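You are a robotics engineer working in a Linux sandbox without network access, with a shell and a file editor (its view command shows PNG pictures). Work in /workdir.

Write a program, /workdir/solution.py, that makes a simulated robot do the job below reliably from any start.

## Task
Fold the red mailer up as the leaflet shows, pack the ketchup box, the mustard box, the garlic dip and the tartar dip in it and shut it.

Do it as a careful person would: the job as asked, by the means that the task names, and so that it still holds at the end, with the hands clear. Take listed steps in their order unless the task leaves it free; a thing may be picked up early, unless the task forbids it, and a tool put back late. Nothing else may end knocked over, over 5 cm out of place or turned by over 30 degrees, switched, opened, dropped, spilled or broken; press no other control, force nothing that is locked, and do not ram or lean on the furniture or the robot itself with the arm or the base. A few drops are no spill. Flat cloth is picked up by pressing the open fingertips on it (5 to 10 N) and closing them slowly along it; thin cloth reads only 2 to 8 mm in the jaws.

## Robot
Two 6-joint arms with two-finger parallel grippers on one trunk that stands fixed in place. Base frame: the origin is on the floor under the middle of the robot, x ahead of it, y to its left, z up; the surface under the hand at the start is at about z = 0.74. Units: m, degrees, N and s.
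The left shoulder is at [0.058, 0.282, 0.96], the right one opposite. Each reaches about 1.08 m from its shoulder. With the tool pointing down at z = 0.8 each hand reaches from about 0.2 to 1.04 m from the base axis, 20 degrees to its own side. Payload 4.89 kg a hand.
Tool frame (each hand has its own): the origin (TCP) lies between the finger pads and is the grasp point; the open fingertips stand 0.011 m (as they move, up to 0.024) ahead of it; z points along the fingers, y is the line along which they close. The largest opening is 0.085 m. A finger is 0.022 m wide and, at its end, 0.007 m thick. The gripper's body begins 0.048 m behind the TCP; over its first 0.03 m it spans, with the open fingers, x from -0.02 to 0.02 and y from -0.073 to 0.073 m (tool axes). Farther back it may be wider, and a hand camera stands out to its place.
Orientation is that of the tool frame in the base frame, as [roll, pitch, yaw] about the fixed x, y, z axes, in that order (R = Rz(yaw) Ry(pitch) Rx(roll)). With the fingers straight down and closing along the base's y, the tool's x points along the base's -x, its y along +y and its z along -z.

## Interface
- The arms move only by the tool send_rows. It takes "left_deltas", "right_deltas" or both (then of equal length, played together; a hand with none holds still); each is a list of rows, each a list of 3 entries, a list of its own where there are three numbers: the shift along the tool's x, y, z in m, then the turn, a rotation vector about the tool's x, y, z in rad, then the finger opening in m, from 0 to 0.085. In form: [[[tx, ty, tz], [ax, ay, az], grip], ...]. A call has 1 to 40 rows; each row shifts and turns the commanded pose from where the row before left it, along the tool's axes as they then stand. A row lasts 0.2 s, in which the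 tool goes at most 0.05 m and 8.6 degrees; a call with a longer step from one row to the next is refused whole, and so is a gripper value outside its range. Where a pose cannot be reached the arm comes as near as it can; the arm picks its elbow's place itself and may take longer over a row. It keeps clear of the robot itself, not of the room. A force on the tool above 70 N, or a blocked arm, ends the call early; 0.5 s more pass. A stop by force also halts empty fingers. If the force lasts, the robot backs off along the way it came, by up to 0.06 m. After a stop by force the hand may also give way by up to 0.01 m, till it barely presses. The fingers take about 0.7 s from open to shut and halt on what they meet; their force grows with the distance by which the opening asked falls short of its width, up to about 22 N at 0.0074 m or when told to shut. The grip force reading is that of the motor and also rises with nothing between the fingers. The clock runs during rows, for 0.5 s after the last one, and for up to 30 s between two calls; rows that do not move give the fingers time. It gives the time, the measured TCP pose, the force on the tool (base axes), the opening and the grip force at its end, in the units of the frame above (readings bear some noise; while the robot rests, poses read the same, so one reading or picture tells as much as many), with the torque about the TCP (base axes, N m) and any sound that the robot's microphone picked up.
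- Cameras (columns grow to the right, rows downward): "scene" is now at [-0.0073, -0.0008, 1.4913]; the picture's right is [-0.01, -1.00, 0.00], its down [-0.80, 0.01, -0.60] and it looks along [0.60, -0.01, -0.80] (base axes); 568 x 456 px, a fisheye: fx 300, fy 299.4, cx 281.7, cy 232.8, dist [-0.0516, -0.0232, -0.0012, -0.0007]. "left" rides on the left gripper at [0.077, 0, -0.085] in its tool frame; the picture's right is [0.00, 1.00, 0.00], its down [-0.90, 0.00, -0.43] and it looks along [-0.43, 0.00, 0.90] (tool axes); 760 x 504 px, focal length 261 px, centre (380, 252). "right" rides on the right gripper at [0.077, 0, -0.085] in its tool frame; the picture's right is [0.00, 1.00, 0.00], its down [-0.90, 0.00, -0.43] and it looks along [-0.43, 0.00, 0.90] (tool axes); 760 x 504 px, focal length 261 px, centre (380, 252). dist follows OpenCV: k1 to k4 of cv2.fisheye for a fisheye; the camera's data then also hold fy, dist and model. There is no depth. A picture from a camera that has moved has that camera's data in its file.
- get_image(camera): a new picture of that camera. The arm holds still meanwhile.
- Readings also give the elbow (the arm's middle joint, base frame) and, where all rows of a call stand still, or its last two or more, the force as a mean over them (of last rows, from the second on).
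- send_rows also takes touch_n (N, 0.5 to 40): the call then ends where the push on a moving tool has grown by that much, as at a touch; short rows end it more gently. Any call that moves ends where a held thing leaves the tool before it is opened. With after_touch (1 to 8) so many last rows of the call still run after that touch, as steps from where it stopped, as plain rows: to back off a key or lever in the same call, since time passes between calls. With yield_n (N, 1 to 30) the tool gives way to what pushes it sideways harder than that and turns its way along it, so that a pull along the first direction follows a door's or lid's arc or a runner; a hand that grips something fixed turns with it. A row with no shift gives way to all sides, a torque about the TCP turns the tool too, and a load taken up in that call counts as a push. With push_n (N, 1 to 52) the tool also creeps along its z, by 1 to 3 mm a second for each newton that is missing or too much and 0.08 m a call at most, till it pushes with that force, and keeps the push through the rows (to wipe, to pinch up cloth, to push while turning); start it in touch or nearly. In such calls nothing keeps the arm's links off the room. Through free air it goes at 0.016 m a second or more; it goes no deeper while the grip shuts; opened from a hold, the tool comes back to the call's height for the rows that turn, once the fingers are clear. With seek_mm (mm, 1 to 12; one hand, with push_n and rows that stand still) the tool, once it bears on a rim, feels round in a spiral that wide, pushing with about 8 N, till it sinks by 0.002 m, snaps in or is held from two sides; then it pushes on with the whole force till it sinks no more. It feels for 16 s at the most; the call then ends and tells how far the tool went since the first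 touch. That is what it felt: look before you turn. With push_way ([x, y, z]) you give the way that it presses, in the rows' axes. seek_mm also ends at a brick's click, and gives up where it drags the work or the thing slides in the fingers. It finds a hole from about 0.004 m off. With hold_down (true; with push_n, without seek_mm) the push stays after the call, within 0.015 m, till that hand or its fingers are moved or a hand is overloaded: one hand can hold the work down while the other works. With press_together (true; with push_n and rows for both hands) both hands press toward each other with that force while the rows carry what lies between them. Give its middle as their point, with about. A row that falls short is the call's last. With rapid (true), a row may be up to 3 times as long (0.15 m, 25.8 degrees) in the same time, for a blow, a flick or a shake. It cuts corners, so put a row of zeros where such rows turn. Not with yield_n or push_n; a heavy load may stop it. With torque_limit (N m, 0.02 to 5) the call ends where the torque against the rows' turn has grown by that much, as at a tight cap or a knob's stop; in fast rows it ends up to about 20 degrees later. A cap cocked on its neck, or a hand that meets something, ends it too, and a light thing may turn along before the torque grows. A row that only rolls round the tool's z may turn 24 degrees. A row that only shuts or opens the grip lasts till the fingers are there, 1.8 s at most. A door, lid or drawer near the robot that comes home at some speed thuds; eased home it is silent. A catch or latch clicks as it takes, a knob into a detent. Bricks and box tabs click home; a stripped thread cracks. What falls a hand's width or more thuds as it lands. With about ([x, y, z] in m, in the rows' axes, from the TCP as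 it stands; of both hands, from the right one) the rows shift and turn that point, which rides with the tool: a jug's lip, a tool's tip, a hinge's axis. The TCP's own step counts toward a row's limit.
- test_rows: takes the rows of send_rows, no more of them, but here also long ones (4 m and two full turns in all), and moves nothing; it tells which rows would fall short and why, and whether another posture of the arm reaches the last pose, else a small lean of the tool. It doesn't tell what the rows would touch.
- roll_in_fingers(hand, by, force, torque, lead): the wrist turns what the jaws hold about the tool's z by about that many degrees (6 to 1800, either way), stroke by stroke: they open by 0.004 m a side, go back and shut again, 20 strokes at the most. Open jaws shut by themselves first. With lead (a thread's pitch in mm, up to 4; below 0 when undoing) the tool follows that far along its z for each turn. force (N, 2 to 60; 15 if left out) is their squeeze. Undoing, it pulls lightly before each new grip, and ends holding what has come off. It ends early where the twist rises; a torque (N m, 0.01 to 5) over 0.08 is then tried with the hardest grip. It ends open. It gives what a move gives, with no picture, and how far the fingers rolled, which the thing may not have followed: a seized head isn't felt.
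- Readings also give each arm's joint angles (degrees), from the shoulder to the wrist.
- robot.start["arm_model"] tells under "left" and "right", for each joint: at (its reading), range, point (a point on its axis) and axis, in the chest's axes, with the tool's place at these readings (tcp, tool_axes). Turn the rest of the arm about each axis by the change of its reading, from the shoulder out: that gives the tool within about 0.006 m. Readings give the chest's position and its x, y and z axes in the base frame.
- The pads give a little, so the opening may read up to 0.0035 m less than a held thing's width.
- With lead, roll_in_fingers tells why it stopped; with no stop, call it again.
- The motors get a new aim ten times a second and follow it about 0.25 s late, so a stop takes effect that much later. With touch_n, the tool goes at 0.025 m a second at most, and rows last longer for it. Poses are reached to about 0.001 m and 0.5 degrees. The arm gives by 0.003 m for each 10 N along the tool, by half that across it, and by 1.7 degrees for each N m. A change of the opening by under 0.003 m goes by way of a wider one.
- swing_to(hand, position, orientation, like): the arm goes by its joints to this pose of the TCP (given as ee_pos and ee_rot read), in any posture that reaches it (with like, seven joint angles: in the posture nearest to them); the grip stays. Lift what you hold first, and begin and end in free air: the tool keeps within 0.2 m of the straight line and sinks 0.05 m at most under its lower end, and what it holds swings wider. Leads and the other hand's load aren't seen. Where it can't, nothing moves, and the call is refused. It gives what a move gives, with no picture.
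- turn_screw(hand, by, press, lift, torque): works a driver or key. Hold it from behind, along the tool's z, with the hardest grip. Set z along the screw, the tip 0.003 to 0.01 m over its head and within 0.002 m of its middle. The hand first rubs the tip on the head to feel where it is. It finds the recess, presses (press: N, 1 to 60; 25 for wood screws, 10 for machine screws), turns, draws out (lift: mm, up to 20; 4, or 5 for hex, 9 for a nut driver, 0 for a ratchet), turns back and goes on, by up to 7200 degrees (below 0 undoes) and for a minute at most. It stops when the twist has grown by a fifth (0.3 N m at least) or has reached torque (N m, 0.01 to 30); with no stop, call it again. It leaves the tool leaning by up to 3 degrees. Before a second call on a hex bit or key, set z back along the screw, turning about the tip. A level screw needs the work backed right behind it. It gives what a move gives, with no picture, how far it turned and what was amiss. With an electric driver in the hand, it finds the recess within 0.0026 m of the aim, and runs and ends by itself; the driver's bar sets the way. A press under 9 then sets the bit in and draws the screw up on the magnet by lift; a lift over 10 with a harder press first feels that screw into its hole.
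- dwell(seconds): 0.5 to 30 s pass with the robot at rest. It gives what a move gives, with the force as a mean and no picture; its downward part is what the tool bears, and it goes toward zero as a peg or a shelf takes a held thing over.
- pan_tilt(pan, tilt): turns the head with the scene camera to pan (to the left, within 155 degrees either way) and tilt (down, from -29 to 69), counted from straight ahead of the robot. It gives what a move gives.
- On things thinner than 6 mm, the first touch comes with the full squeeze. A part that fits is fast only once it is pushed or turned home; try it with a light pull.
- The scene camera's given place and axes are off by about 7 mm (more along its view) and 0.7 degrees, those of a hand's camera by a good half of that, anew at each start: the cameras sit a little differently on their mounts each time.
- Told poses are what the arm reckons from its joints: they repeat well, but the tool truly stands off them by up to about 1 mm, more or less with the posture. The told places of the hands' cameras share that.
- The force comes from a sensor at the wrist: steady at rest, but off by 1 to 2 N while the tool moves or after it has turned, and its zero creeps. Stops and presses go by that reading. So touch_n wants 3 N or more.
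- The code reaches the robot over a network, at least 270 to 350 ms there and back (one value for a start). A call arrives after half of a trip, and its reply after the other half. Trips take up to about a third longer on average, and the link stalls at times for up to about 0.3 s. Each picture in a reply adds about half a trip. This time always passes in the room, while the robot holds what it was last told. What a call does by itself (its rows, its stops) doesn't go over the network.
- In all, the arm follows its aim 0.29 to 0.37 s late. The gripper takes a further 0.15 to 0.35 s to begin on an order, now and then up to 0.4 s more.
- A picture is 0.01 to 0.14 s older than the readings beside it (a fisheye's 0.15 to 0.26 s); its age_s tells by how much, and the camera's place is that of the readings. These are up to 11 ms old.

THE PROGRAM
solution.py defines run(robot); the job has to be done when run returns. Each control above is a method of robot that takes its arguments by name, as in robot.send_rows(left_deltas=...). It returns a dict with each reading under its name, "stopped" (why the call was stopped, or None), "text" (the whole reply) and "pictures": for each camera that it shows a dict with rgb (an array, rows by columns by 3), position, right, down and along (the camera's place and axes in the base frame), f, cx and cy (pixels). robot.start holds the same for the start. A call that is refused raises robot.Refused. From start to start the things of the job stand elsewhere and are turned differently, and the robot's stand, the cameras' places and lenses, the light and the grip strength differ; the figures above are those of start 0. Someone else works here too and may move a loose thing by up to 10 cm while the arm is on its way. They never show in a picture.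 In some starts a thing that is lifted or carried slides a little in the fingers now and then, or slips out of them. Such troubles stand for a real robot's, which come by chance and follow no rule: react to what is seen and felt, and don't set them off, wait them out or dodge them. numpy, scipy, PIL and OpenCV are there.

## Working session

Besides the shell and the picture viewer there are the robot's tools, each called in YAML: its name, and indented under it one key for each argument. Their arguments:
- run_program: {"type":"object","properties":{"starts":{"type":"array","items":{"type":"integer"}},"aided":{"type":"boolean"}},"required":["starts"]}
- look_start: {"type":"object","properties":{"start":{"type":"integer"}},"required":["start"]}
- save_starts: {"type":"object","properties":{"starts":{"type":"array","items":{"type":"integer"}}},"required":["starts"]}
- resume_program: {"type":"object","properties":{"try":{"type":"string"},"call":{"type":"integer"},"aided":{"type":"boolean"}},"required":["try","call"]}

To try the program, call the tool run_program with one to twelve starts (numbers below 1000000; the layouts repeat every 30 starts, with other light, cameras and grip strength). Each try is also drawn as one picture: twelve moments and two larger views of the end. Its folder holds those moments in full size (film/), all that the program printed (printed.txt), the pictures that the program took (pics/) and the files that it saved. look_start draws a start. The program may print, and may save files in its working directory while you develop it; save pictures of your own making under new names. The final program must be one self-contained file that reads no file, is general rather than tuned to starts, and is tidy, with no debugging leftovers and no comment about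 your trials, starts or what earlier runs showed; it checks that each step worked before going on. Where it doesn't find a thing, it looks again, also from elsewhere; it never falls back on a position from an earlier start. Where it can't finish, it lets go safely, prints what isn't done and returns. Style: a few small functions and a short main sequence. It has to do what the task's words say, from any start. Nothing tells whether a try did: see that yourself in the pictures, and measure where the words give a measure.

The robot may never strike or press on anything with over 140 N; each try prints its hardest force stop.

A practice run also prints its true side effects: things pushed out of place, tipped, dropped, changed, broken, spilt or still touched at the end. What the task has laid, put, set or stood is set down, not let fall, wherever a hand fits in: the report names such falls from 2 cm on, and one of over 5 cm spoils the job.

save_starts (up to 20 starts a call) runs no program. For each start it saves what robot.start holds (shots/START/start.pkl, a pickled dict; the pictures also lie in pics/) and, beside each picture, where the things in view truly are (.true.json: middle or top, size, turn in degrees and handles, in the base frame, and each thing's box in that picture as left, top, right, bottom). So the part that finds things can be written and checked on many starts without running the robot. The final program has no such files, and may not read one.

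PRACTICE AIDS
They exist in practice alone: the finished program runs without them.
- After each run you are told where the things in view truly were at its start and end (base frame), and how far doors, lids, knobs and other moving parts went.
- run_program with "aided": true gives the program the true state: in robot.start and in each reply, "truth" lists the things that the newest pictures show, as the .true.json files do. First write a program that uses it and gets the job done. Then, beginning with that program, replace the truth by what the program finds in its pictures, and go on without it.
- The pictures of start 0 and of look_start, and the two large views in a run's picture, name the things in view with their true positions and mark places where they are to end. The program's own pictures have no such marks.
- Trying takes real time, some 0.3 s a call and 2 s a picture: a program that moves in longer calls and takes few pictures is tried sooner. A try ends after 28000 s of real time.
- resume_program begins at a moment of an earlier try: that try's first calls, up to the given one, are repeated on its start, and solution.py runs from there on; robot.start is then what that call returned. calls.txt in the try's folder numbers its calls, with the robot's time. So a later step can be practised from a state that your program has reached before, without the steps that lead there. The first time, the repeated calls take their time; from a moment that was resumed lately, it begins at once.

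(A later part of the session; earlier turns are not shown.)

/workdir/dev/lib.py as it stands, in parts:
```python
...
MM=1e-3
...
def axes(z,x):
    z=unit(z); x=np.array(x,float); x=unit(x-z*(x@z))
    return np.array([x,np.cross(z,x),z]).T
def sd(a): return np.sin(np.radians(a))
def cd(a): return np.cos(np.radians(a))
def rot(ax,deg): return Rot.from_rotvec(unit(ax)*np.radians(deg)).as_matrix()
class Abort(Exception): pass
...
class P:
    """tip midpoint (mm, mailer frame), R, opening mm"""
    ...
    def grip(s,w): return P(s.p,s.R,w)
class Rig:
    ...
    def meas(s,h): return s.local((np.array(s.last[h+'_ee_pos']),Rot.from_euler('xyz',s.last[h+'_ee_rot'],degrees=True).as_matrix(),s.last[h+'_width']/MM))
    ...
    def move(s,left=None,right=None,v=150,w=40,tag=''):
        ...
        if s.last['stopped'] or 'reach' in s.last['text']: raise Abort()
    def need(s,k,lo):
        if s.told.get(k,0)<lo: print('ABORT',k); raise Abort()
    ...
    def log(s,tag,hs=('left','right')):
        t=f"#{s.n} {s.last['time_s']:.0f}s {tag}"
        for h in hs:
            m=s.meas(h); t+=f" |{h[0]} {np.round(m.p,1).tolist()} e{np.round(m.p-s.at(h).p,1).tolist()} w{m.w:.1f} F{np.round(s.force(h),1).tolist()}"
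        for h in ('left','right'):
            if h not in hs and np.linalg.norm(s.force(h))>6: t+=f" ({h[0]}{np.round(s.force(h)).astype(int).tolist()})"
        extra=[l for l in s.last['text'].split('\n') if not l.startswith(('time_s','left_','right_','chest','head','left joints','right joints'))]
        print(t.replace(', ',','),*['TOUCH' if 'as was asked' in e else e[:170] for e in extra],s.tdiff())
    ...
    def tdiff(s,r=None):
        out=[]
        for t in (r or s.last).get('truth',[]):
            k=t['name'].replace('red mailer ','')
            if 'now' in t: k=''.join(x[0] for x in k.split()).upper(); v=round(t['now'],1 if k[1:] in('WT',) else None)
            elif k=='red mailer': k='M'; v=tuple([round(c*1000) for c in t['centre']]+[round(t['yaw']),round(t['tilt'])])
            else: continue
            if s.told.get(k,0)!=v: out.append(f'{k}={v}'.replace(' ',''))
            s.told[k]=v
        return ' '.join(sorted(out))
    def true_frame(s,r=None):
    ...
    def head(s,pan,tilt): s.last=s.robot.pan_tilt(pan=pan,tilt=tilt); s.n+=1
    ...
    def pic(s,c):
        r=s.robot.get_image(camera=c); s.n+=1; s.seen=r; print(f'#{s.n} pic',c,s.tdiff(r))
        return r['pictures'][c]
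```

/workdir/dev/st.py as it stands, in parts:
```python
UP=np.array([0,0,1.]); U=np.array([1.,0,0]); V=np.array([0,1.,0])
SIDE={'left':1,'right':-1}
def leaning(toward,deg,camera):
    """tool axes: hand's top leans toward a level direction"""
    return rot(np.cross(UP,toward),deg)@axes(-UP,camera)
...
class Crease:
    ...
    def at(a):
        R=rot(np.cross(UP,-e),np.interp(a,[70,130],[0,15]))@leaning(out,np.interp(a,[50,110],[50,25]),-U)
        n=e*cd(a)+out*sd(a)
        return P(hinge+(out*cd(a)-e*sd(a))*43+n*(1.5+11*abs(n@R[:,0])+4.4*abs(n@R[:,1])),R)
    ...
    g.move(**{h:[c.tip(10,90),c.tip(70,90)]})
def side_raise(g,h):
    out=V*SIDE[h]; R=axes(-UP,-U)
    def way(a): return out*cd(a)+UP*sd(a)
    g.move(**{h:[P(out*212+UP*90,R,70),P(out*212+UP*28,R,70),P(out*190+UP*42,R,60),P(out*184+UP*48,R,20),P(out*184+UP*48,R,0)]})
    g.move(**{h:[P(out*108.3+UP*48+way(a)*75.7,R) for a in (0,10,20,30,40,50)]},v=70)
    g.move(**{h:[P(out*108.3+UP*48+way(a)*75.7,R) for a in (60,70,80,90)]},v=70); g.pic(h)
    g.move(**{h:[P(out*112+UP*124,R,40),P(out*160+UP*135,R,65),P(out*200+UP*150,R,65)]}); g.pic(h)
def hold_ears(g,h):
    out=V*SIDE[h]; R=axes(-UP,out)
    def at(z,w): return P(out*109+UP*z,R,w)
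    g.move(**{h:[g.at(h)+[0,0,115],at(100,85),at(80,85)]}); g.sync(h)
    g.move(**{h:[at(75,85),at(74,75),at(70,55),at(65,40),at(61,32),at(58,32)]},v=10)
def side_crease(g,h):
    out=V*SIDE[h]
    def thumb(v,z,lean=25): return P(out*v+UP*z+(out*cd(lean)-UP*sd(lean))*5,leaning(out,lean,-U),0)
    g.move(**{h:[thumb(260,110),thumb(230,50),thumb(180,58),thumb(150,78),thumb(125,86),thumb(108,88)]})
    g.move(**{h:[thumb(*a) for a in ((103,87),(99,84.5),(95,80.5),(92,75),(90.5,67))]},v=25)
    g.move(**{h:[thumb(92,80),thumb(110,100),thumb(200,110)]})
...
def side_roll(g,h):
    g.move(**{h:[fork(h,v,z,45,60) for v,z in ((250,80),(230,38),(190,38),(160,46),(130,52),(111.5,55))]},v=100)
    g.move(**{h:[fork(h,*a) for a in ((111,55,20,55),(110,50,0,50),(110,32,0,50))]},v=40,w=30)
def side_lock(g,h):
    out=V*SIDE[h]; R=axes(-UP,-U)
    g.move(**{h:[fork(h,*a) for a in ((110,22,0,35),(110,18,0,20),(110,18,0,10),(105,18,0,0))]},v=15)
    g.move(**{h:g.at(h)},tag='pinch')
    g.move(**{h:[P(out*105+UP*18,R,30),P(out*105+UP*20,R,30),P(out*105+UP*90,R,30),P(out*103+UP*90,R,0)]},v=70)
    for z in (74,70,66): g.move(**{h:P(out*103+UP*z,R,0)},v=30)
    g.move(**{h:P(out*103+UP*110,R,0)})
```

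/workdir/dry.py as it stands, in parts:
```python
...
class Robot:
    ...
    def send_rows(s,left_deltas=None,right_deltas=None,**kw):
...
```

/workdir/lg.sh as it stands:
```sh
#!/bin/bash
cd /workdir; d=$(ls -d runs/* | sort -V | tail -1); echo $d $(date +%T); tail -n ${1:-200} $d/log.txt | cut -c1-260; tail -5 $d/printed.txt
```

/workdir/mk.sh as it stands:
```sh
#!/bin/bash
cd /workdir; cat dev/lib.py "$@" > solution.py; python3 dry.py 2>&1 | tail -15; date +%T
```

```bash
cd /workdir
python3 - <<'E'
s=open('dev/st.py').read()
a=s.index('def side_raise'); b=s.index('def hold_ears')
s=s[:a]+'''def side_raise(g,h):
    out=V*SIDE[h]; R=axes(-UP,-U)
    def way(a): return out*cd(a)+UP*sd(a)
    g.move(**{h:[P(out*212+UP*90,R,70),P(out*212+UP*24,R,70),P(out*190+UP*40,R,60),P(out*184+UP*48,R,20),P(out*184+UP*48,R,0)]})
    g.move(**{h:[P(out*108.3+UP*42+way(a)*75.7,R) for a in range(10,81,10)]},v=70)
    g.move(**{h:g.at(h).grip(20)})
    g.move(**{h:[P(out*160+UP*135,R,65),P(out*200+UP*150,R,65)]},v=80)
'''+s[b:]
open('dev/st.py','w').write(s)
E
cat > dev/e3.py <<'E'
def main(g):
    g.pic('scene'); g.true_frame(g.seen)
    side_raise(g,'right')
    side_crease(g,'right'); g.pic('right')
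    side_roll(g,'right')
    g.move(left=g.at('left')+[0,0,120])
    side_lock(g,'right'); g.pic('right')
    g.move(left=P([0,250,200],axes(-UP,-U),0),right=P([0,-250,200],axes(-UP,-U),0))
    g.pic('scene')
E
./mk.sh dev/st.py dev/e3.py; sed -n 136,140p runs/042_start9/calls.txt
```

```text
  call 3 {'arms': ((-0.011), 7)}
  call 4 {'arms': ((-0.011), 0)}
  call 5 {'arms': ((-0.002), 0)}
  call 11 {'arms': ((-0.026), 8)}
  call 12 {'arms': ((0.005), 0)}
  call 15 {'arms': ((0.034), 8)}
  call 16 {'arms': ((0.038), 0)}
  call 19 {'arms': ((0.018), 1)}
  call 21 {'arms': ((0.022), 0)}
dry 9 ok: calls 22 time 45
23:36:57
136 299.3 s send_rows
137 301.9 s send_rows
138 302.3 s get_image
139 308.0 s send_rows
140 310.1 s send_rows
```

resume_program:
  try: "runs/042_start9"
  call: 138
  aided: true

```text
start 9: the program ran to its end; ended at 355 s after 21 calls; force stops 1, the hardest at 111 N; side effects: sampler right side is still touched; sampler right inner is still touched; sampler left inner is still touched; picture: runs/043_start9/film.png
truly, at the start (base frame, m): red mailer middle [0.483, 0.184, 0.741], turned -85.0 degrees; ketchup box middle [0.513, -0.283, 0.758], turned 139.0 degrees; red mailer inside top [0.487, 0.184, 0.743], turned -85.0 degrees; mustard box middle [0.576, -0.226, 0.758], turned 139.0 degrees; garlic dip middle [0.613, -0.373, 0.758], turned 49.0 degrees; tartar dip middle [0.668, -0.31, 0.758], turned 49.0 degrees; red mailer back wall middle [0.584, 0.192, 0.741], turned to -0.0 degrees (shut 90.0, open 0.0); red mailer right back ear middle [0.594, 0.058, 0.741], turned to 0.0 degrees (shut 90.0, open 0.0); red mailer right outer wall middle [0.495, 0.041, 0.741], turned to 0.0 degrees (shut 90.0, open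 0.0); red mailer right wall top middle [0.498, 0.003, 0.741], turned to 0.0 degrees (shut 90.0, open 0.0); red mailer lid middle [0.683, 0.201, 0.741], turned to 0.0 degrees (shut 90.0, open 0.0); red mailer right lid wing middle [0.694, 0.078, 0.741], turned to 0.0 degrees (shut 90.0, open 0.0); red mailer right inner wall middle [0.501, -0.034, 0.741], turned to 0.0 degrees (shut 90.0, open 0.0); red mailer front wall middle [0.383, 0.175, 0.741], turned to 0.0 degrees (shut 90.0, open 0.0); red mailer right front ear middle [0.395, 0.041, 0.741], turned to -0.0 degrees (shut 90.0, open 0.0); red mailer left back ear middle [0.571, 0.327, 0.741], turned to 0.0 degrees (shut 90.0, open 0.0)
truly, at the end (base frame, m): red mailer middle [0.457, 0.169, 0.844], turned -80.0 degrees; ketchup box middle [0.513, -0.283, 0.758], turned 139.0 degrees; red mailer inside top [0.461, 0.169, 0.842], turned -80.0 degrees; mustard box middle [0.576, -0.226, 0.758], turned 139.0 degrees; garlic dip middle [0.613, -0.373, 0.758], turned 49.0 degrees; tartar dip middle [0.668, -0.31, 0.758], turned 49.0 degrees; red mailer right inner wall middle [0.5, 0.074, 0.877], turned to 118.1 degrees (shut 90.0, open 0.0); red mailer left wall top middle [0.485, 0.283, 0.89], turned to 80.2 degrees (shut 90.0, open 0.0); red mailer right outer wall middle [0.499, 0.068, 0.874], turned to 90.3 degrees (shut 90.0, open 0.0); red mailer right front ear middle [0.47, 0.067, 0.902], turned to 89.9 degrees (shut 90.0, open 0.0); red mailer right wall top middle [0.522, 0.076, 0.901], turned to 61.6 degrees (shut 90.0, open 0.0); red mailer left inner wall middle [0.463, 0.274, 0.865], turned to 99.2 degrees (shut 90.0, open 0.0); red mailer left outer wall middle [0.461, 0.281, 0.864], turned to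 89.6 degrees (shut 90.0, open 0.0); red mailer left front ear middle [0.433, 0.274, 0.892], turned to 89.5 degrees (shut 90.0, open 0.0); red mailer right back ear middle [0.529, 0.075, 0.848], turned to 89.9 degrees (shut 90.0, open 0.0); red mailer front wall middle [0.428, 0.167, 0.916], turned to 84.3 degrees (shut 90.0, open 0.0)
truly, parts that move: red mailer back wall turns from 90 (shut) to 0 (open) degrees: -0 at the start, -0 to 84.1 on the way, 84.1 at the end; red mailer right back ear turns from 90 (shut) to 0 (open) degrees: 0 at the start, 0 to 89.9 on the way, 89.9 at the end; red mailer right outer wall turns from 90 (shut) to 0 (open) degrees: 0 at the start, 0 to 90.3 on the way, 90.3 at the end; red mailer right wall top turns from 90 (shut) to 0 (open) degrees: 0 at the start, -3.1 to 74.7 on the way, 61.6 at the end; red mailer lid turns from 90 (shut) to 0 (open) degrees: 0 at the start, -21 to 0 on the way, -21 at the end; red mailer right lid wing turns from 90 (shut) to 0 (open) degrees: 0 at the start, 0 to 0.3 on the way, 0.3 at the end; red mailer right inner wall turns from 90 (shut) to 0 (open) degrees: 0 at the start, 0 to 119 on the way, 118.1 at the end; red mailer front wall turns from 90 (shut) to 0 (open) degrees: 0 at the start, 0 to 84.3 on the way, 84.3 at the end
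```

```bash
cd /workdir && ./lg.sh
```

```text
runs/043_start9 23:41:34
#1 pic scene BW=84 FW=84 L=-21 LFE=90 LIW=99 LOW=90 LWT=80.2 M=(486,186,741,-84,0) RIW=35 RWT=-0.3
#2 308s  |r [0.6,-183.8,48.5] e[0.6,0.2,0.5] w2.9 F[2.2,-1.5,1.0] (l[-1,0,32]) RBE=83 RIW=76 ROW=4 RWT=10.9
#3 311s  |r [0.5,-121.1,117.2] e[0.5,0.4,0.6] w2.9 F[3.4,-2.4,1.8] (l[-1,0,32]) RIW=14 ROW=80 RWT=-3.1
#4 313s  |r [0.1,-121.1,116.8] e[0.1,0.4,0.2] w20.0 F[0.2,-0.7,0.3] (l[-1,0,32]) RIW=38 ROW=64 RWT=1.7
#5 315s  |r [-0.3,-200.0,149.9] e[-0.3,-0.0,-0.1] w65.6 F[-0.1,-0.2,0.5] (l[-1,0,32]) RIW=37 RWT=1.3
#6 319s  |r [-0.0,-112.0,86.2] e[-0.0,0.6,0.3] w0.0 F[-0.1,-1.7,-0.2] (l[-1,-1,32]) RBE=89 RFE=89 RIW=43 ROW=84 RWT=2.7
#7 321s  |r [1.4,-94.0,72.2] e[1.4,1.1,7.3] w0.0 F[-2.5,-0.5,14.9] (l[0,-1,31]) RIW=52 ROW=89 RWT=74.7
#8 324s  |r [0.0,-203.7,107.9] e[0.0,0.8,0.0] w0.0 F[-0.2,-0.2,-0.6] (l[-1,0,31]) RIW=38 ROW=47 RWT=36.2
#9 pic right LBE=90
#10 328s  |r [0.4,-90.6,76.5] e[0.4,-0.3,0.2] w60.5 F[0.4,-2.8,-1.3] (l[0,-2,32]) ROW=87 RWT=36.6
#11 331s  |r [0.4,-84.6,32.7] e[0.4,0.4,0.7] w51.3 F[0.5,-0.0,2.3] (l[0,-1,32]) RBE=90 RFE=90 RIW=66 ROW=90 RWT=67.6
#12 333s  |l [0.1,50.2,112.8] e[-1.0,0.1,-1.1] w0.0 F[4.6,-1.4,1.6] M=(486,187,741,-84,0) ROW=89 RWT=67.7
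#13 341s  |r [0.8,-104.5,18.6] e[0.8,0.5,0.6] w9.2 F[0.0,1.1,3.0] RIW=111 ROW=90 RWT=69.4
#14 342s pinch |r [0.8,-104.5,18.6] e[0.8,0.5,0.6] w9.2 F[0.0,0.7,3.3] 
#15 346s  |r [0.7,-102.8,88.2] e[0.7,0.2,-1.8] w10.3 F[-1.4,0.3,-3.0] (l[6,-3,5]) M=(467,184,803,-83,42) RIW=115 RWT=65.0
#16 349s  |r [0.1,-102.2,73.4] e[0.1,0.8,-0.6] w9.2 F[0.5,-0.4,-0.1] M=(468,187,793,-84,42) RIW=114 RWT=65.9
#17 350s  |r [0.1,-102.4,69.5] e[0.1,0.6,-0.5] w9.2 F[0.1,-0.0,0.0] M=(468,187,789,-84,42)
#18 351s  |r [0.1,-102.4,66.0] e[0.1,0.6,0.0] w9.2 F[0.1,-0.3,-0.2] M=(468,187,786,-84,42)
#19 352s  |r [-1.2,-104.1,107.2] e[-1.2,-1.1,-2.8] w11.7 F[-2.0,-1.2,-6.9] (l[7,-1,8]) M=(462,181,817,-81,42) RIW=119 RWT=60.7
#20 pic right M=(462,181,818,-81,42) RWT=60.6
#21 355s  |l [1.3,75.6,136.0] e[1.3,-174.4,-64.0] w0.0 F[6.2,-9.3,2.2] |r [-3.1,-117.8,130.7] e[-3.1,132.2,-69.3] w10.8 F[-1.0,7.3,-1.8] stops so far: 1, the hardest at 111 N stopped in row 5 (left hand): the force on the tool passed its limit at 111 N (the re
```

```bash
cd /workdir
python3 - <<'E'
s=open('dev/lib.py').read()
s=s.replace("    def need(s,k,lo):","""    def grip(s,**ws):
        s.last=s.robot.send_rows(**{h+'_deltas':[[[0,0,0],[0,0,0],w*MM]] for h,w in ws.items()}); s.n+=1
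        for h,w in ws.items(): s.cmd[h]=s.cmd[h][:2]+(w,)
        s.log('grip',ws)
    def need(s,k,lo):""")
s=s.replace("            else: continue\n","            elif 'inside' not in k: k=k[:3]; v=tuple(np.round(s.F.T@(np.array(t['centre'])-s.o)/MM).astype(int).tolist()+[round(t['yaw']),round(t['tilt'])]) if t['centre'][1]>0 else 0\n            else: continue\n")
open('dev/lib.py','w').write(s)
s=open('dev/st.py').read()
a=s.index("    g.move(**{h:g.at(h)},tag='pinch')")
s=s[:a]+'''    g.grip(**{h:0})
def side_press(g,h):
    out=V*SIDE[h]; R=axes(-UP,-U)
    g.grip(**{h:30})
    g.move(**{h:P(out*105+UP*90,R,30)},v=70); g.grip(**{h:0})
    for z in (70,66,62): g.move(**{h:P(out*103+UP*z,R,0)},v=30)
    g.move(**{h:P(out*103+UP*110,R,0)})
def pack(g,name,width,spot,close,slide):
    g.pic('scene'); t=[t for t in g.seen['truth'] if t['name']==name][0]
    p=g.F.T@(np.array(t['centre'])-g.o)/MM; x=g.F.T@np.array([cd(t['yaw']),sd(t['yaw']),0])
    if x@[-1,-1,0]<0: x=-x
    cam=-U if close[1] else -V
    if 'dip' in name: x=cam
    q=P([p[0],p[1],13],axes(-UP,x),width+18)
    g.move(right=[q+[0,0,140],q+[0,0,40],q]); g.grip(right=0)
    w=g.meas('right').w; d=g.at('right').p[2]-13
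    R=axes(-UP,cam); e=P([*spot,8.5+d],R,0)
    g.move(right=[g.at('right')+[0,0,130],e+[0,0,130],e+[0,0,20]]); g.move(right=e,v=30)
    g.grip(right=w+(10 if slide else 7))
    if slide:
        a=g.at('right'); n=np.array(close,float); heel=a.p-n*a.w/2
        def at(k):
            Rk=rot(np.cross(n,UP),25*k)
            return P(heel+n*(slide+5)*k+Rk@n*a.w/2,Rk@R,a.w)
        g.move(right=[at(k) for k in (0.25,0.5,0.75,1)],v=40,w=25)
    g.pic('right')
    a=g.at('right'); g.move(right=[a+[0,0,5],a+[0,0,20]-a.R[:,2]*10,a+[0,0,20]-a.R[:,2]*110])
'''
open('dev/st.py','w').write(s)
E
cat > dev/e3.py <<'E'
def main(g):
    g.pic('scene'); g.true_frame(g.seen)
    g.move(left=P([0,330,200],axes(-UP,V),0))
    side_press(g,'right')
    g.move(right=P([0,-150,150],axes(-UP,-U),0))
    g.head(-10,60)
    g.pic('scene'); g.true_frame(g.seen)
    pack(g,'ketchup box',50,(4,-33),-V,26)
    pack(g,'mustard box',28,(15,29),U,30)
    pack(g,'garlic dip',52,(-6,0),U,0)
    pack(g,'tartar dip',52,(-6,57),U,0)
    g.pic('right')
E
./mk.sh dev/st.py dev/e3.py; sed -n 151,153p runs/043_start9/calls.txt
```

```text
dry 9 ok: calls 47 time 105
23:43:32
151 341.0 s send_rows
152 342.1 s send_rows
153 346.2 s send_rows
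```

resume_program:
  try: "runs/043_start9"
  call: 152
  aided: true

```text
start 9: the program ran to its end; ended at 369 s after 14 calls; force stops 1, the hardest at 74 N; side effects: sampler right inner is still touched; picture: runs/044_start9/film.png
truly, at the start (base frame, m): red mailer middle [0.483, 0.184, 0.741], turned -85.0 degrees; ketchup box middle [0.513, -0.283, 0.758], turned 139.0 degrees; red mailer inside top [0.487, 0.184, 0.743], turned -85.0 degrees; mustard box middle [0.576, -0.226, 0.758], turned 139.0 degrees; garlic dip middle [0.613, -0.373, 0.758], turned 49.0 degrees; tartar dip middle [0.668, -0.31, 0.758], turned 49.0 degrees; red mailer back wall middle [0.584, 0.192, 0.741], turned to -0.0 degrees (shut 90.0, open 0.0); red mailer right back ear middle [0.594, 0.058, 0.741], turned to 0.0 degrees (shut 90.0, open 0.0); red mailer right outer wall middle [0.495, 0.041, 0.741], turned to 0.0 degrees (shut 90.0, open 0.0); red mailer right wall top middle [0.498, 0.003, 0.741], turned to 0.0 degrees (shut 90.0, open 0.0); red mailer lid middle [0.683, 0.201, 0.741], turned to 0.0 degrees (shut 90.0, open 0.0); red mailer right lid wing middle [0.694, 0.078, 0.741], turned to 0.0 degrees (shut 90.0, open 0.0); red mailer right inner wall middle [0.501, -0.034, 0.741], turned to 0.0 degrees (shut 90.0, open 0.0); red mailer front wall middle [0.383, 0.175, 0.741], turned to 0.0 degrees (shut 90.0, open 0.0); red mailer right front ear middle [0.395, 0.041, 0.741], turned to -0.0 degrees (shut 90.0, open 0.0); red mailer left back ear middle [0.571, 0.327, 0.741], turned to 0.0 degrees (shut 90.0, open 0.0)
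truly, at the end (base frame, m): red mailer middle [0.404, -0.263, 0.765], turned 8.0 degrees; ketchup box middle [0.514, -0.282, 0.758], turned 139.0 degrees; red mailer inside top [0.403, -0.259, 0.766], turned 8.0 degrees; mustard box middle [0.579, -0.228, 0.758], turned 140.0 degrees; garlic dip middle [0.613, -0.373, 0.758], turned 49.0 degrees; tartar dip middle [0.669, -0.31, 0.758], turned 49.0 degrees; red mailer right inner wall middle [0.51, -0.249, 0.841], turned to 78.8 degrees (shut 90.0, open 0.0); red mailer right front ear middle [0.511, -0.288, 0.808], turned to 89.5 degrees (shut 90.0, open 0.0); red mailer right wall top middle [0.544, -0.244, 0.836], turned to 38.2 degrees (shut 90.0, open 0.0); red mailer right outer wall middle [0.528, -0.246, 0.803], turned to 56.1 degrees (shut 90.0, open 0.0); red mailer right back ear middle [0.499, -0.21, 0.808], turned to 90.5 degrees (shut 90.0, open 0.0); red mailer front wall middle [0.411, -0.332, 0.799], turned to 85.0 degrees (shut 90.0, open 0.0); sampler tray middle [0.588, -0.296, 0.748], turned 49.0 degrees; red mailer right lid wing middle [0.503, -0.146, 0.901], turned to 0.2 degrees (shut 90.0, open 0.0); red mailer back wall middle [0.392, -0.194, 0.799], turned to 84.8 degrees (shut 90.0, open 0.0); red mailer lid middle [0.381, -0.163, 0.891], turned to -21.9 degrees (shut 90.0, open 0.0)
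truly, parts that move: red mailer back wall turns from 90 (shut) to 0 (open) degrees: -0 at the start, -0 to 84.8 on the way, 84.8 at the end; red mailer right back ear turns from 90 (shut) to 0 (open) degrees: 0 at the start, 0 to 93.1 on the way, 90.5 at the end; red mailer right outer wall turns from 90 (shut) to 0 (open) degrees: 0 at the start, 0 to 90.1 on the way, 56.1 at the end; red mailer right wall top turns from 90 (shut) to 0 (open) degrees: 0 at the start, -3.1 to 74.7 on the way, 38.2 at the end; red mailer lid turns from 90 (shut) to 0 (open) degrees: 0 at the start, -22 to 0 on the way, -21.9 at the end; red mailer right lid wing turns from 90 (shut) to 0 (open) degrees: 0 at the start, 0 to 0.3 on the way, 0.2 at the end; red mailer right inner wall turns from 90 (shut) to 0 (open) degrees: 0 at the start, 0 to 113.6 on the way, 78.8 at the end; red mailer front wall turns from 90 (shut) to 0 (open) degrees: 0 at the start, 0 to 85 on the way, 85 at the end
```

```bash
cd /workdir && ./lg.sh
```

```text
runs/044_start9 23:47:26
#1 pic scene BW=84 FW=84 L=-21 LIW=99 LOW=90 LWT=80.2 M=(486,187,741,-84,0) RBE=90 RFE=90 RIW=111 ROW=90 RWT=69.4
#2 346s  |l [0.3,329.9,200.5] e[0.3,-0.1,0.5] w0.0 F[4.1,-1.9,1.7] RWT=69.5
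#3 348s grip |r [-0.2,-105.5,18.3] e[-0.8,-0.2,-1.0] w29.9 F[-0.1,0.1,1.3] M=(486,177,741,-84,0) RBE=89 RFE=89 RIW=98 ROW=89 RWT=61.0
#4 350s  |r [-0.3,-105.3,89.5] e[-0.3,-0.3,-0.5] w30.4 F[-0.3,0.0,0.0] M=(476,170,789,-84,27) ROW=88 RWT=58.6
#5 353s grip |r [-0.7,-105.5,87.9] e[-0.7,-0.5,-1.6] w9.2 F[0.0,-0.3,0.2] L=-22 M=(471,185,806,-84,35) RBE=90 RFE=90 RIW=114 ROW=90 RWT=66.3
#6 354s  |r [-0.9,-103.4,68.4] e[-0.9,-0.4,-1.6] w9.2 F[0.3,-0.2,0.5] M=(471,187,787,-84,34) RWT=66.4
#7 355s  |r [-0.9,-103.6,65.2] e[-0.9,-0.6,-0.8] w9.2 F[0.2,-0.3,0.6] M=(471,187,784,-84,34)
#8 357s  |r [-0.7,-103.5,61.0] e[-0.7,-0.5,-1.0] w9.2 F[0.5,-0.3,0.8] M=(471,187,779,-84,34)
#9 358s  |r [-1.3,-103.6,108.6] e[-1.3,-0.6,-1.4] w9.2 F[-0.1,-0.4,-0.7] M=(470,187,828,-84,34)
#10 359s  |r [-0.8,-150.8,148.6] e[-0.8,-0.8,-1.4] w9.2 F[-0.1,0.1,-0.4] M=(475,140,867,-84,34)
#12 pic scene M=(475,140,868,-84,34)
#13 pic scene 
#14 368s  |r [-2.1,-428.9,98.3] e[3.9,-4.3,85.3] w68.4 F[-3.1,-1.5,10.8] stops so far: 1, the hardest at 74 N stopped in row 23 (right hand): the force on the tool passed its limit at 74 N (the readings are from after the stop); the commanded pose is now the m
```

```bash
cd /workdir && python3 - <<'E'
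s=open('dev/st.py').read()
a=s.index("def side_lock"); b=s.index("def pack")
s=s[:a]+'''def side_lock(g,h):
    out=V*SIDE[h]; R=leaning(-U,22,-U)
    def at(v,z,w): return P(U*5+out*v+UP*z,R,w)
    g.move(**{h:[at(86,30,50),at(92,22,36),at(99,20,22),at(104,20,10)]},v=20,w=20)
    g.grip(**{h:0}); g.grip(**{h:6})
    for z in (10,6,2,-2):
        g.move(**{h:at(104,z,6)},v=20)
        if 'click' in g.last['text']: break
    else: raise Abort()
    g.move(**{h:at(104,13,6)},v=30)
    g.grip(**{h:40})
    g.move(**{h:at(104,110,40)},v=80)
'''+s[b:]
open('dev/st.py','w').write(s)
s=open('dev/e3.py').read().replace('side_press','side_lock')
open('dev/e3.py','w').write(s)
E
./mk.sh dev/st.py dev/e3.py
```

```text
dry 9 ok: calls 12 time 43
23:47:48
```

resume_program:
  try: "runs/043_start9"
  call: 150
  aided: true

```text
start 9: the program crashed; ended at 406 s after 34 calls; force stops 0; side effects: none; picture: runs/045_start9/film.png
truly, at the start (base frame, m): red mailer middle [0.483, 0.184, 0.741], turned -85.0 degrees; ketchup box middle [0.513, -0.283, 0.758], turned 139.0 degrees; red mailer inside top [0.487, 0.184, 0.743], turned -85.0 degrees; mustard box middle [0.576, -0.226, 0.758], turned 139.0 degrees; garlic dip middle [0.613, -0.373, 0.758], turned 49.0 degrees; tartar dip middle [0.668, -0.31, 0.758], turned 49.0 degrees; red mailer back wall middle [0.584, 0.192, 0.741], turned to -0.0 degrees (shut 90.0, open 0.0); red mailer right back ear middle [0.594, 0.058, 0.741], turned to 0.0 degrees (shut 90.0, open 0.0); red mailer right outer wall middle [0.495, 0.041, 0.741], turned to 0.0 degrees (shut 90.0, open 0.0); red mailer right wall top middle [0.498, 0.003, 0.741], turned to 0.0 degrees (shut 90.0, open 0.0); red mailer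 lid middle [0.683, 0.201, 0.741], turned to 0.0 degrees (shut 90.0, open 0.0); red mailer right lid wing middle [0.694, 0.078, 0.741], turned to 0.0 degrees (shut 90.0, open 0.0); red mailer right inner wall middle [0.501, -0.034, 0.741], turned to 0.0 degrees (shut 90.0, open 0.0); red mailer front wall middle [0.383, 0.175, 0.741], turned to 0.0 degrees (shut 90.0, open 0.0); red mailer right front ear middle [0.395, 0.041, 0.741], turned to -0.0 degrees (shut 90.0, open 0.0); red mailer left back ear middle [0.571, 0.327, 0.741], turned to 0.0 degrees (shut 90.0, open 0.0)
truly, at the end (base frame, m): red mailer middle [0.489, 0.188, 0.741], turned -85.0 degrees; ketchup box middle [0.499, 0.13, 0.753], turned 5.0 degrees; red mailer inside top [0.493, 0.188, 0.743], turned -85.0 degrees; mustard box middle [0.525, 0.222, 0.753], turned 96.0 degrees; tartar dip middle [0.668, -0.31, 0.758], turned 49.0 degrees; red mailer left wall top middle [0.48, 0.293, 0.811], turned to 80.2 degrees (shut 90.0, open 0.0); red mailer lid middle [0.592, 0.197, 0.868], turned to -21.0 degrees (shut 90.0, open 0.0); red mailer front wall middle [0.419, 0.182, 0.776], turned to 84.2 degrees (shut 90.0, open 0.0); red mailer left inner wall middle [0.48, 0.289, 0.778], turned to 99.1 degrees (shut 90.0, open 0.0); red mailer left front ear middle [0.44, 0.29, 0.778], turned to 89.6 degrees (shut 90.0, open 0.0); red mailer left outer wall middle [0.48, 0.296, 0.776], turned to 89.6 degrees (shut 90.0, open 0.0); red mailer back wall middle [0.559, 0.194, 0.776], turned to 84.1 degrees (shut 90.0, open 0.0); red mailer left back ear middle [0.52, 0.296, 0.778], turned to 89.6 degrees (shut 90.0, open 0.0); red mailer left lid wing middle [0.582, 0.319, 0.869], turned to 0.2 degrees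 (shut 90.0, open 0.0); red mailer tuck flap middle [0.615, 0.199, 0.956], turned to 38.4 degrees (shut 90.0, open 0.0); red mailer right wall top middle [0.498, 0.083, 0.811], turned to 79.1 degrees (shut 90.0, open 0.0)
truly, parts that move: red mailer back wall turns from 90 (shut) to 0 (open) degrees: -0 at the start, -0 to 84.1 on the way, 84.1 at the end; red mailer right back ear turns from 90 (shut) to 0 (open) degrees: 0 at the start, 0 to 89.6 on the way, 89.6 at the end; red mailer right outer wall turns from 90 (shut) to 0 (open) degrees: 0 at the start, 0 to 90 on the way, 89.7 at the end; red mailer right wall top turns from 90 (shut) to 0 (open) degrees: 0 at the start, -3.1 to 80.1 on the way, 79.1 at the end; red mailer lid turns from 90 (shut) to 0 (open) degrees: 0 at the start, -21 to 0 on the way, -21 at the end; red mailer right lid wing turns from 90 (shut) to 0 (open) degrees: 0 at the start, 0 to 0.3 on the way, 0.3 at the end; red mailer right inner wall turns from 90 (shut) to 0 (open) degrees: 0 at the start, 0 to 110.9 on the way, 100.2 at the end; red mailer front wall turns from 90 (shut) to 0 (open) degrees: 0 at the start, 0 to 84.3 on the way, 84.2 at the end
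Traceback (most recent call last):
  File "solution.py", line 22, in run
    try: main(g)
         ~~~~^^^
  File "solution.py", line 273, in main
    pack(g,'garlic dip',52,(-6,0),U,0)
    ~~~~^^^^^^^^^^^^^^^^^^^^^^^^^^^^^^
  File "solution.py", line 245, in pack
    g.pic('scene'); t=[t for t in g.seen['truth'] if t['name']==name][0]
                      ~~~~~~~~~~~~~~~~~~~~~~~~~~~~~~~~~~~~~~~~~~~~~~~^^^
IndexError: list index out of range
```

```bash
cd /workdir && ./lg.sh
```

```text
runs/045_start9 23:52:44
#1 pic scene BW=84 FW=84 L=-21 LIW=99 LOW=90 LWT=80.2 M=(486,187,741,-84,0) RBE=90 RFE=90 RIW=66 ROW=89 RWT=67.7 TF=38
#2 336s  |l [0.1,330.4,201.2] e[0.1,0.4,1.2] w0.0 F[4.6,-1.5,1.4] RBE=89 RFE=89 RIW=67
#3 340s  |r [5.3,-104.0,20.1] e[0.3,-0.0,0.1] w11.2 F[0.8,0.2,0.5] M=(485,188,741,-84,0) RBE=90 RFE=90 RIW=109 ROW=90 RWT=69.4
#4 342s grip |r [4.4,-104.0,20.2] e[-0.5,0.0,-0.1] w9.2 F[0.4,-0.0,0.8] M=(485,188,742,-84,0) RIW=111 RWT=69.2
#5 344s grip |r [4.4,-104.0,20.2] e[-0.6,0.0,0.1] w9.2 F[0.4,0.1,0.8] RWT=69.1
#6 346s  |r [5.1,-103.9,17.6] e[0.1,0.1,7.6] w9.2 F[-2.1,-0.4,15.7] M=(485,188,741,-84,0) RIW=110 RWT=69.5
#7 347s  |r [5.4,-103.5,13.3] e[0.4,0.5,7.3] w9.2 F[-1.5,-1.9,15.7] M=(485,189,741,-84,0) RWT=70.6
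#8 348s  |r [5.7,-103.5,11.1] e[0.7,0.5,9.1] w9.2 F[-0.1,-0.7,18.6] RIW=108 RWT=71.8
#9 349s  |r [5.5,-103.4,9.9] e[0.5,0.6,11.9] w9.2 F[-1.2,-1.0,25.6] heard: click, click M=(485,189,742,-84,0) RIW=100 RWT=80.1
#10 351s  |r [4.9,-104.3,12.6] e[-0.1,-0.3,-0.4] w9.2 F[0.6,-0.6,0.8] M=(484,188,744,-84,0)
#11 353s grip |r [4.4,-104.2,14.8] e[0.0,-0.2,0.2] w39.6 F[0.6,-0.1,0.3] M=(484,187,741,-84,0) RWT=79.1
#12 355s  |r [5.0,-104.2,110.2] e[-0.0,-0.2,0.2] w39.6 F[0.9,-0.4,1.2] 
#13 356s  |r [0.5,-149.5,150.0] e[0.5,0.5,-0.0] w0.0 F[0.0,0.0,0.3] 
#15 pic scene 
#16 pic scene 
#17 365s  |r [-20.8,-470.4,15.2] e[1.2,-0.0,2.2] w68.0 F[-2.8,-1.5,2.9] 
#18 367s grip |r [-20.9,-470.4,11.3] e[1.1,-0.0,5.5] w49.9 F[-2.9,-1.3,2.9] 
#19 373s  |r [4.9,-32.9,24.5] e[0.9,0.1,3.2] w49.9 F[0.1,-0.2,0.1] ket=(5,-33,31,6,0)
#20 375s  |r [4.8,-33.2,6.2] e[0.8,-0.2,4.9] w49.9 F[-0.7,-1.4,4.5] ket=(5,-33,13,6,0)
#21 377s grip |r [4.8,-33.2,8.3] e[0.8,-0.2,1.9] w60.1 F[0.1,-0.2,1.0] 
#22 380s  |r [4.4,-61.6,19.4] e[0.4,-0.4,0.3] w60.5 F[0.4,1.0,1.1] ket=(6,-59,13,6,0)
#23 pic right 
#24 382s  |r [5.0,-14.3,139.1] e[1.0,0.4,0.3] w60.1 F[0.7,0.0,1.1] 
#25 pic scene 
#26 388s  |r [47.2,-420.7,14.3] e[0.4,-0.2,1.3] w46.0 F[-2.9,-1.3,2.4] 
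#27 391s grip |r [47.2,-420.7,12.4] e[0.4,-0.2,1.8] w27.9 F[-2.8,-1.5,2.6] 
#28 397s  |r [14.9,29.5,26.2] e[-0.1,0.5,0.1] w27.9 F[-2.1,-1.1,1.8] mus=(15,31,32,96,0)
#29 398s  |r [15.0,29.0,7.5] e[-0.0,0.0,1.4] w27.9 F[-2.3,-0.0,3.6] mus=(15,30,13,96,0)
#30 400s grip |r [14.8,29.1,7.3] e[-0.2,0.1,-0.1] w38.1 F[-2.3,-0.8,2.9] 
#31 403s  |r [48.5,28.5,14.9] e[0.3,-0.5,-0.5] w38.1 F[-2.0,-0.4,2.9] M=(489,188,741,-85,0) ket=(9,-58,13,5,0) mus=(45,30,13,96,0)
#32 pic right LBE=90
#33 405s  |r [2.1,28.9,134.2] e[0.4,-0.1,-0.9] w38.1 F[-1.6,-1.0,1.8] 
#34 pic scene 
    ~~~~^^^^^^^^^^^^^^^^^^^^^^^^^^^^^^
  File "solution.py", line 245, in pack
    g.pic('scene'); t=[t for t in g.seen['truth'] if t['name']==name][0]
                      ~~~~~~~~~~~~~~~~~~~~~~~~~~~~~~~~~~~~~~~~~~~~~~~^^^
IndexError: list index out of range
```

```bash
cd /workdir
python3 - <<'E'
s=open('dev/st.py').read()
s=s.replace("g.pic('scene'); t=[t for t in g.seen['truth'] if t['name']==name][0]","t=g.things[name]")
s+='''def on_wing(h,A,W,w,back=0,shift=(0,0,0),BW=84,tau=25):
    out=V*SIDE[h]; es=U*cd(A)+UP*sd(A); ow=out*cd(W)+(UP*cd(A)-U*sd(A))*sd(W)
    z=-(es*cd(tau)+ow*sd(tau))
    return P(U*(66.5+68.8*cd(BW))+UP*70+es*88+out*97+ow*36-z*back+np.array(shift),axes(z,ow),w)
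def both(f): return dict(left=f('left'),right=f('right'))
def wings(g):
    g.move(**both(lambda h:[on_wing(h,63,0,60,120),on_wing(h,63,0,60,40)]))
    g.move(**both(lambda h:on_wing(h,63,0,60)),v=60); g.pic('left')
    g.move(**both(lambda h:on_wing(h,63,0,15)),v=60)
    g.grip(left=0,right=0)
    g.move(**both(lambda h:[on_wing(h,63+27*k,92*k,0,0,(0,0,3*k)) for k in np.linspace(0,1,10)]),w=30); g.pic('scene')
    for a in (108,118,130):
        g.move(**both(lambda h:[on_wing(h,A,92,0,0,((A-90)*1.5,0,3)) for A in (a-9,a-4,a)]),w=20)
    g.pic('left');g.pic('scene')
    g.grip(left=20,right=20)
    g.move(**both(lambda h:[g.at(h)+V*SIDE[h]*3-g.at(h).R[:,2]*70]),v=60)
    g.pic('left');g.pic('scene')
'''
open('dev/st.py','w').write(s)
E
cat > dev/e3.py <<'E'
def main(g):
    g.pic('right'); g.true_frame(g.seen)
    g.things={'garlic dip':dict(centre=[0.613,-0.373,0.758],yaw=0),'tartar dip':dict(centre=[0.668,-0.31,0.758],yaw=0)}
    pack(g,'garlic dip',52,(-6,0),U,0)
    pack(g,'tartar dip',52,(-6,57),U,0)
    g.pic('right'); g.true_frame(g.seen)
    g.move(right=P([-20,-150,260],axes(-UP,-V),60),left=P([0,250,260],axes(-UP,V),60))
    g.head(15,55)
    wings(g)
E
./mk.sh dev/st.py dev/e3.py; tail -2 runs/045_start9/calls.txt
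```

```text
  call 4 {'arms': ((-0.04), 21)}
  call 5 {'arms': ((0.013), 0)}
  call 6 {'arms': ((0.022), 0)}
  call 8 {'arms': ((-0.007), 3)}
  call 9 {'arms': ((-0.05), 2)}
  call 11 {'arms': ((-0.061), 20)}
  call 12 {'arms': ((-0.005), 0)}
  call 13 {'arms': ((0.005), 0)}
  call 15 {'arms': ((-0.03), 3)}
  call 17 {'arms': ((-0.038), 2)}
  call 32 {'left near trunk': (0.129)}
dry 9 ok: calls 34 time 66
23:53:05
183 405.4 s send_rows
184 405.7 s get_image
```

resume_program:
  try: "runs/045_start9"
  call: 184
  aided: true

```text
start 9: the program ran to its end; ended at 482 s after 34 calls; force stops 0; side effects: none; picture: runs/046_start9/film.png
truly, at the start (base frame, m): red mailer middle [0.483, 0.184, 0.741], turned -85.0 degrees; ketchup box middle [0.513, -0.283, 0.758], turned 139.0 degrees; red mailer inside top [0.487, 0.184, 0.743], turned -85.0 degrees; mustard box middle [0.576, -0.226, 0.758], turned 139.0 degrees; garlic dip middle [0.613, -0.373, 0.758], turned 49.0 degrees; tartar dip middle [0.668, -0.31, 0.758], turned 49.0 degrees; red mailer back wall middle [0.584, 0.192, 0.741], turned to -0.0 degrees (shut 90.0, open 0.0); red mailer right back ear middle [0.594, 0.058, 0.741], turned to 0.0 degrees (shut 90.0, open 0.0); red mailer right outer wall middle [0.495, 0.041, 0.741], turned to 0.0 degrees (shut 90.0, open 0.0); red mailer right wall top middle [0.498, 0.003, 0.741], turned to 0.0 degrees (shut 90.0, open 0.0); red mailer lid middle [0.683, 0.201, 0.741], turned to 0.0 degrees (shut 90.0, open 0.0); red mailer right lid wing middle [0.694, 0.078, 0.741], turned to 0.0 degrees (shut 90.0, open 0.0); red mailer right inner wall middle [0.501, -0.034, 0.741], turned to 0.0 degrees (shut 90.0, open 0.0); red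 mailer front wall middle [0.383, 0.175, 0.741], turned to 0.0 degrees (shut 90.0, open 0.0); red mailer right front ear middle [0.395, 0.041, 0.741], turned to -0.0 degrees (shut 90.0, open 0.0); red mailer left back ear middle [0.571, 0.327, 0.741], turned to 0.0 degrees (shut 90.0, open 0.0)
truly, at the end (base frame, m): red mailer middle [0.505, 0.19, 0.741], turned -84.0 degrees; ketchup box middle [0.512, 0.133, 0.753], turned 6.0 degrees; red mailer inside top [0.509, 0.191, 0.743], turned -84.0 degrees; mustard box middle [0.548, 0.227, 0.753], turned 96.0 degrees; garlic dip middle [0.492, 0.19, 0.753], turned 50.0 degrees; tartar dip middle [0.486, 0.246, 0.753], turned 51.0 degrees; red mailer left lid wing middle [0.534, 0.306, 0.871], turned to 53.1 degrees (shut 90.0, open 0.0); red mailer right lid wing middle [0.553, 0.087, 0.871], turned to 65.5 degrees (shut 90.0, open 0.0); red mailer left wall top middle [0.495, 0.295, 0.811], turned to 80.2 degrees (shut 90.0, open 0.0); red mailer right wall top middle [0.515, 0.086, 0.811], turned to 79.0 degrees (shut 90.0, open 0.0); red mailer left front ear middle [0.455, 0.291, 0.778], turned to 89.6 degrees (shut 90.0, open 0.0); red mailer right front ear middle [0.475, 0.082, 0.778], turned to 89.5 degrees (shut 90.0, open 0.0); red mailer left inner wall middle [0.495, 0.291, 0.778], turned to 99.1 degrees (shut 90.0, open 0.0); red mailer left outer wall middle [0.494, 0.298, 0.776], turned to 89.6 degrees (shut 90.0, open 0.0); red mailer right inner wall middle [0.515, 0.089, 0.778], turned to 100.3 degrees (shut 90.0, open 0.0); red mailer right outer wall middle [0.515, 0.082, 0.776], turned to 89.6 degrees (shut 90.0, open 0.0)
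truly, parts that move: red mailer back wall turns from 90 (shut) to 0 (open) degrees: -0 at the start, -0 to 84.1 on the way, 84.1 at the end; red mailer right back ear turns from 90 (shut) to 0 (open) degrees: 0 at the start, 0 to 89.6 on the way, 89.6 at the end; red mailer right outer wall turns from 90 (shut) to 0 (open) degrees: 0 at the start, 0 to 90 on the way, 89.6 at the end; red mailer right wall top turns from 90 (shut) to 0 (open) degrees: 0 at the start, 0 to 80.1 on the way, 79 at the end; red mailer lid turns from 90 (shut) to 0 (open) degrees: 0 at the start, -21 to 43.5 on the way, 15.8 at the end; red mailer right lid wing turns from 90 (shut) to 0 (open) degrees: 0 at the start, 0 to 91.8 on the way, 65.5 at the end; red mailer right inner wall turns from 90 (shut) to 0 (open) degrees: 0 at the start, 0 to 110.9 on the way, 100.3 at the end; red mailer front wall turns from 90 (shut) to 0 (open) degrees: 0 at the start, 0 to 84.2 on the way, 84.2 at the end
```

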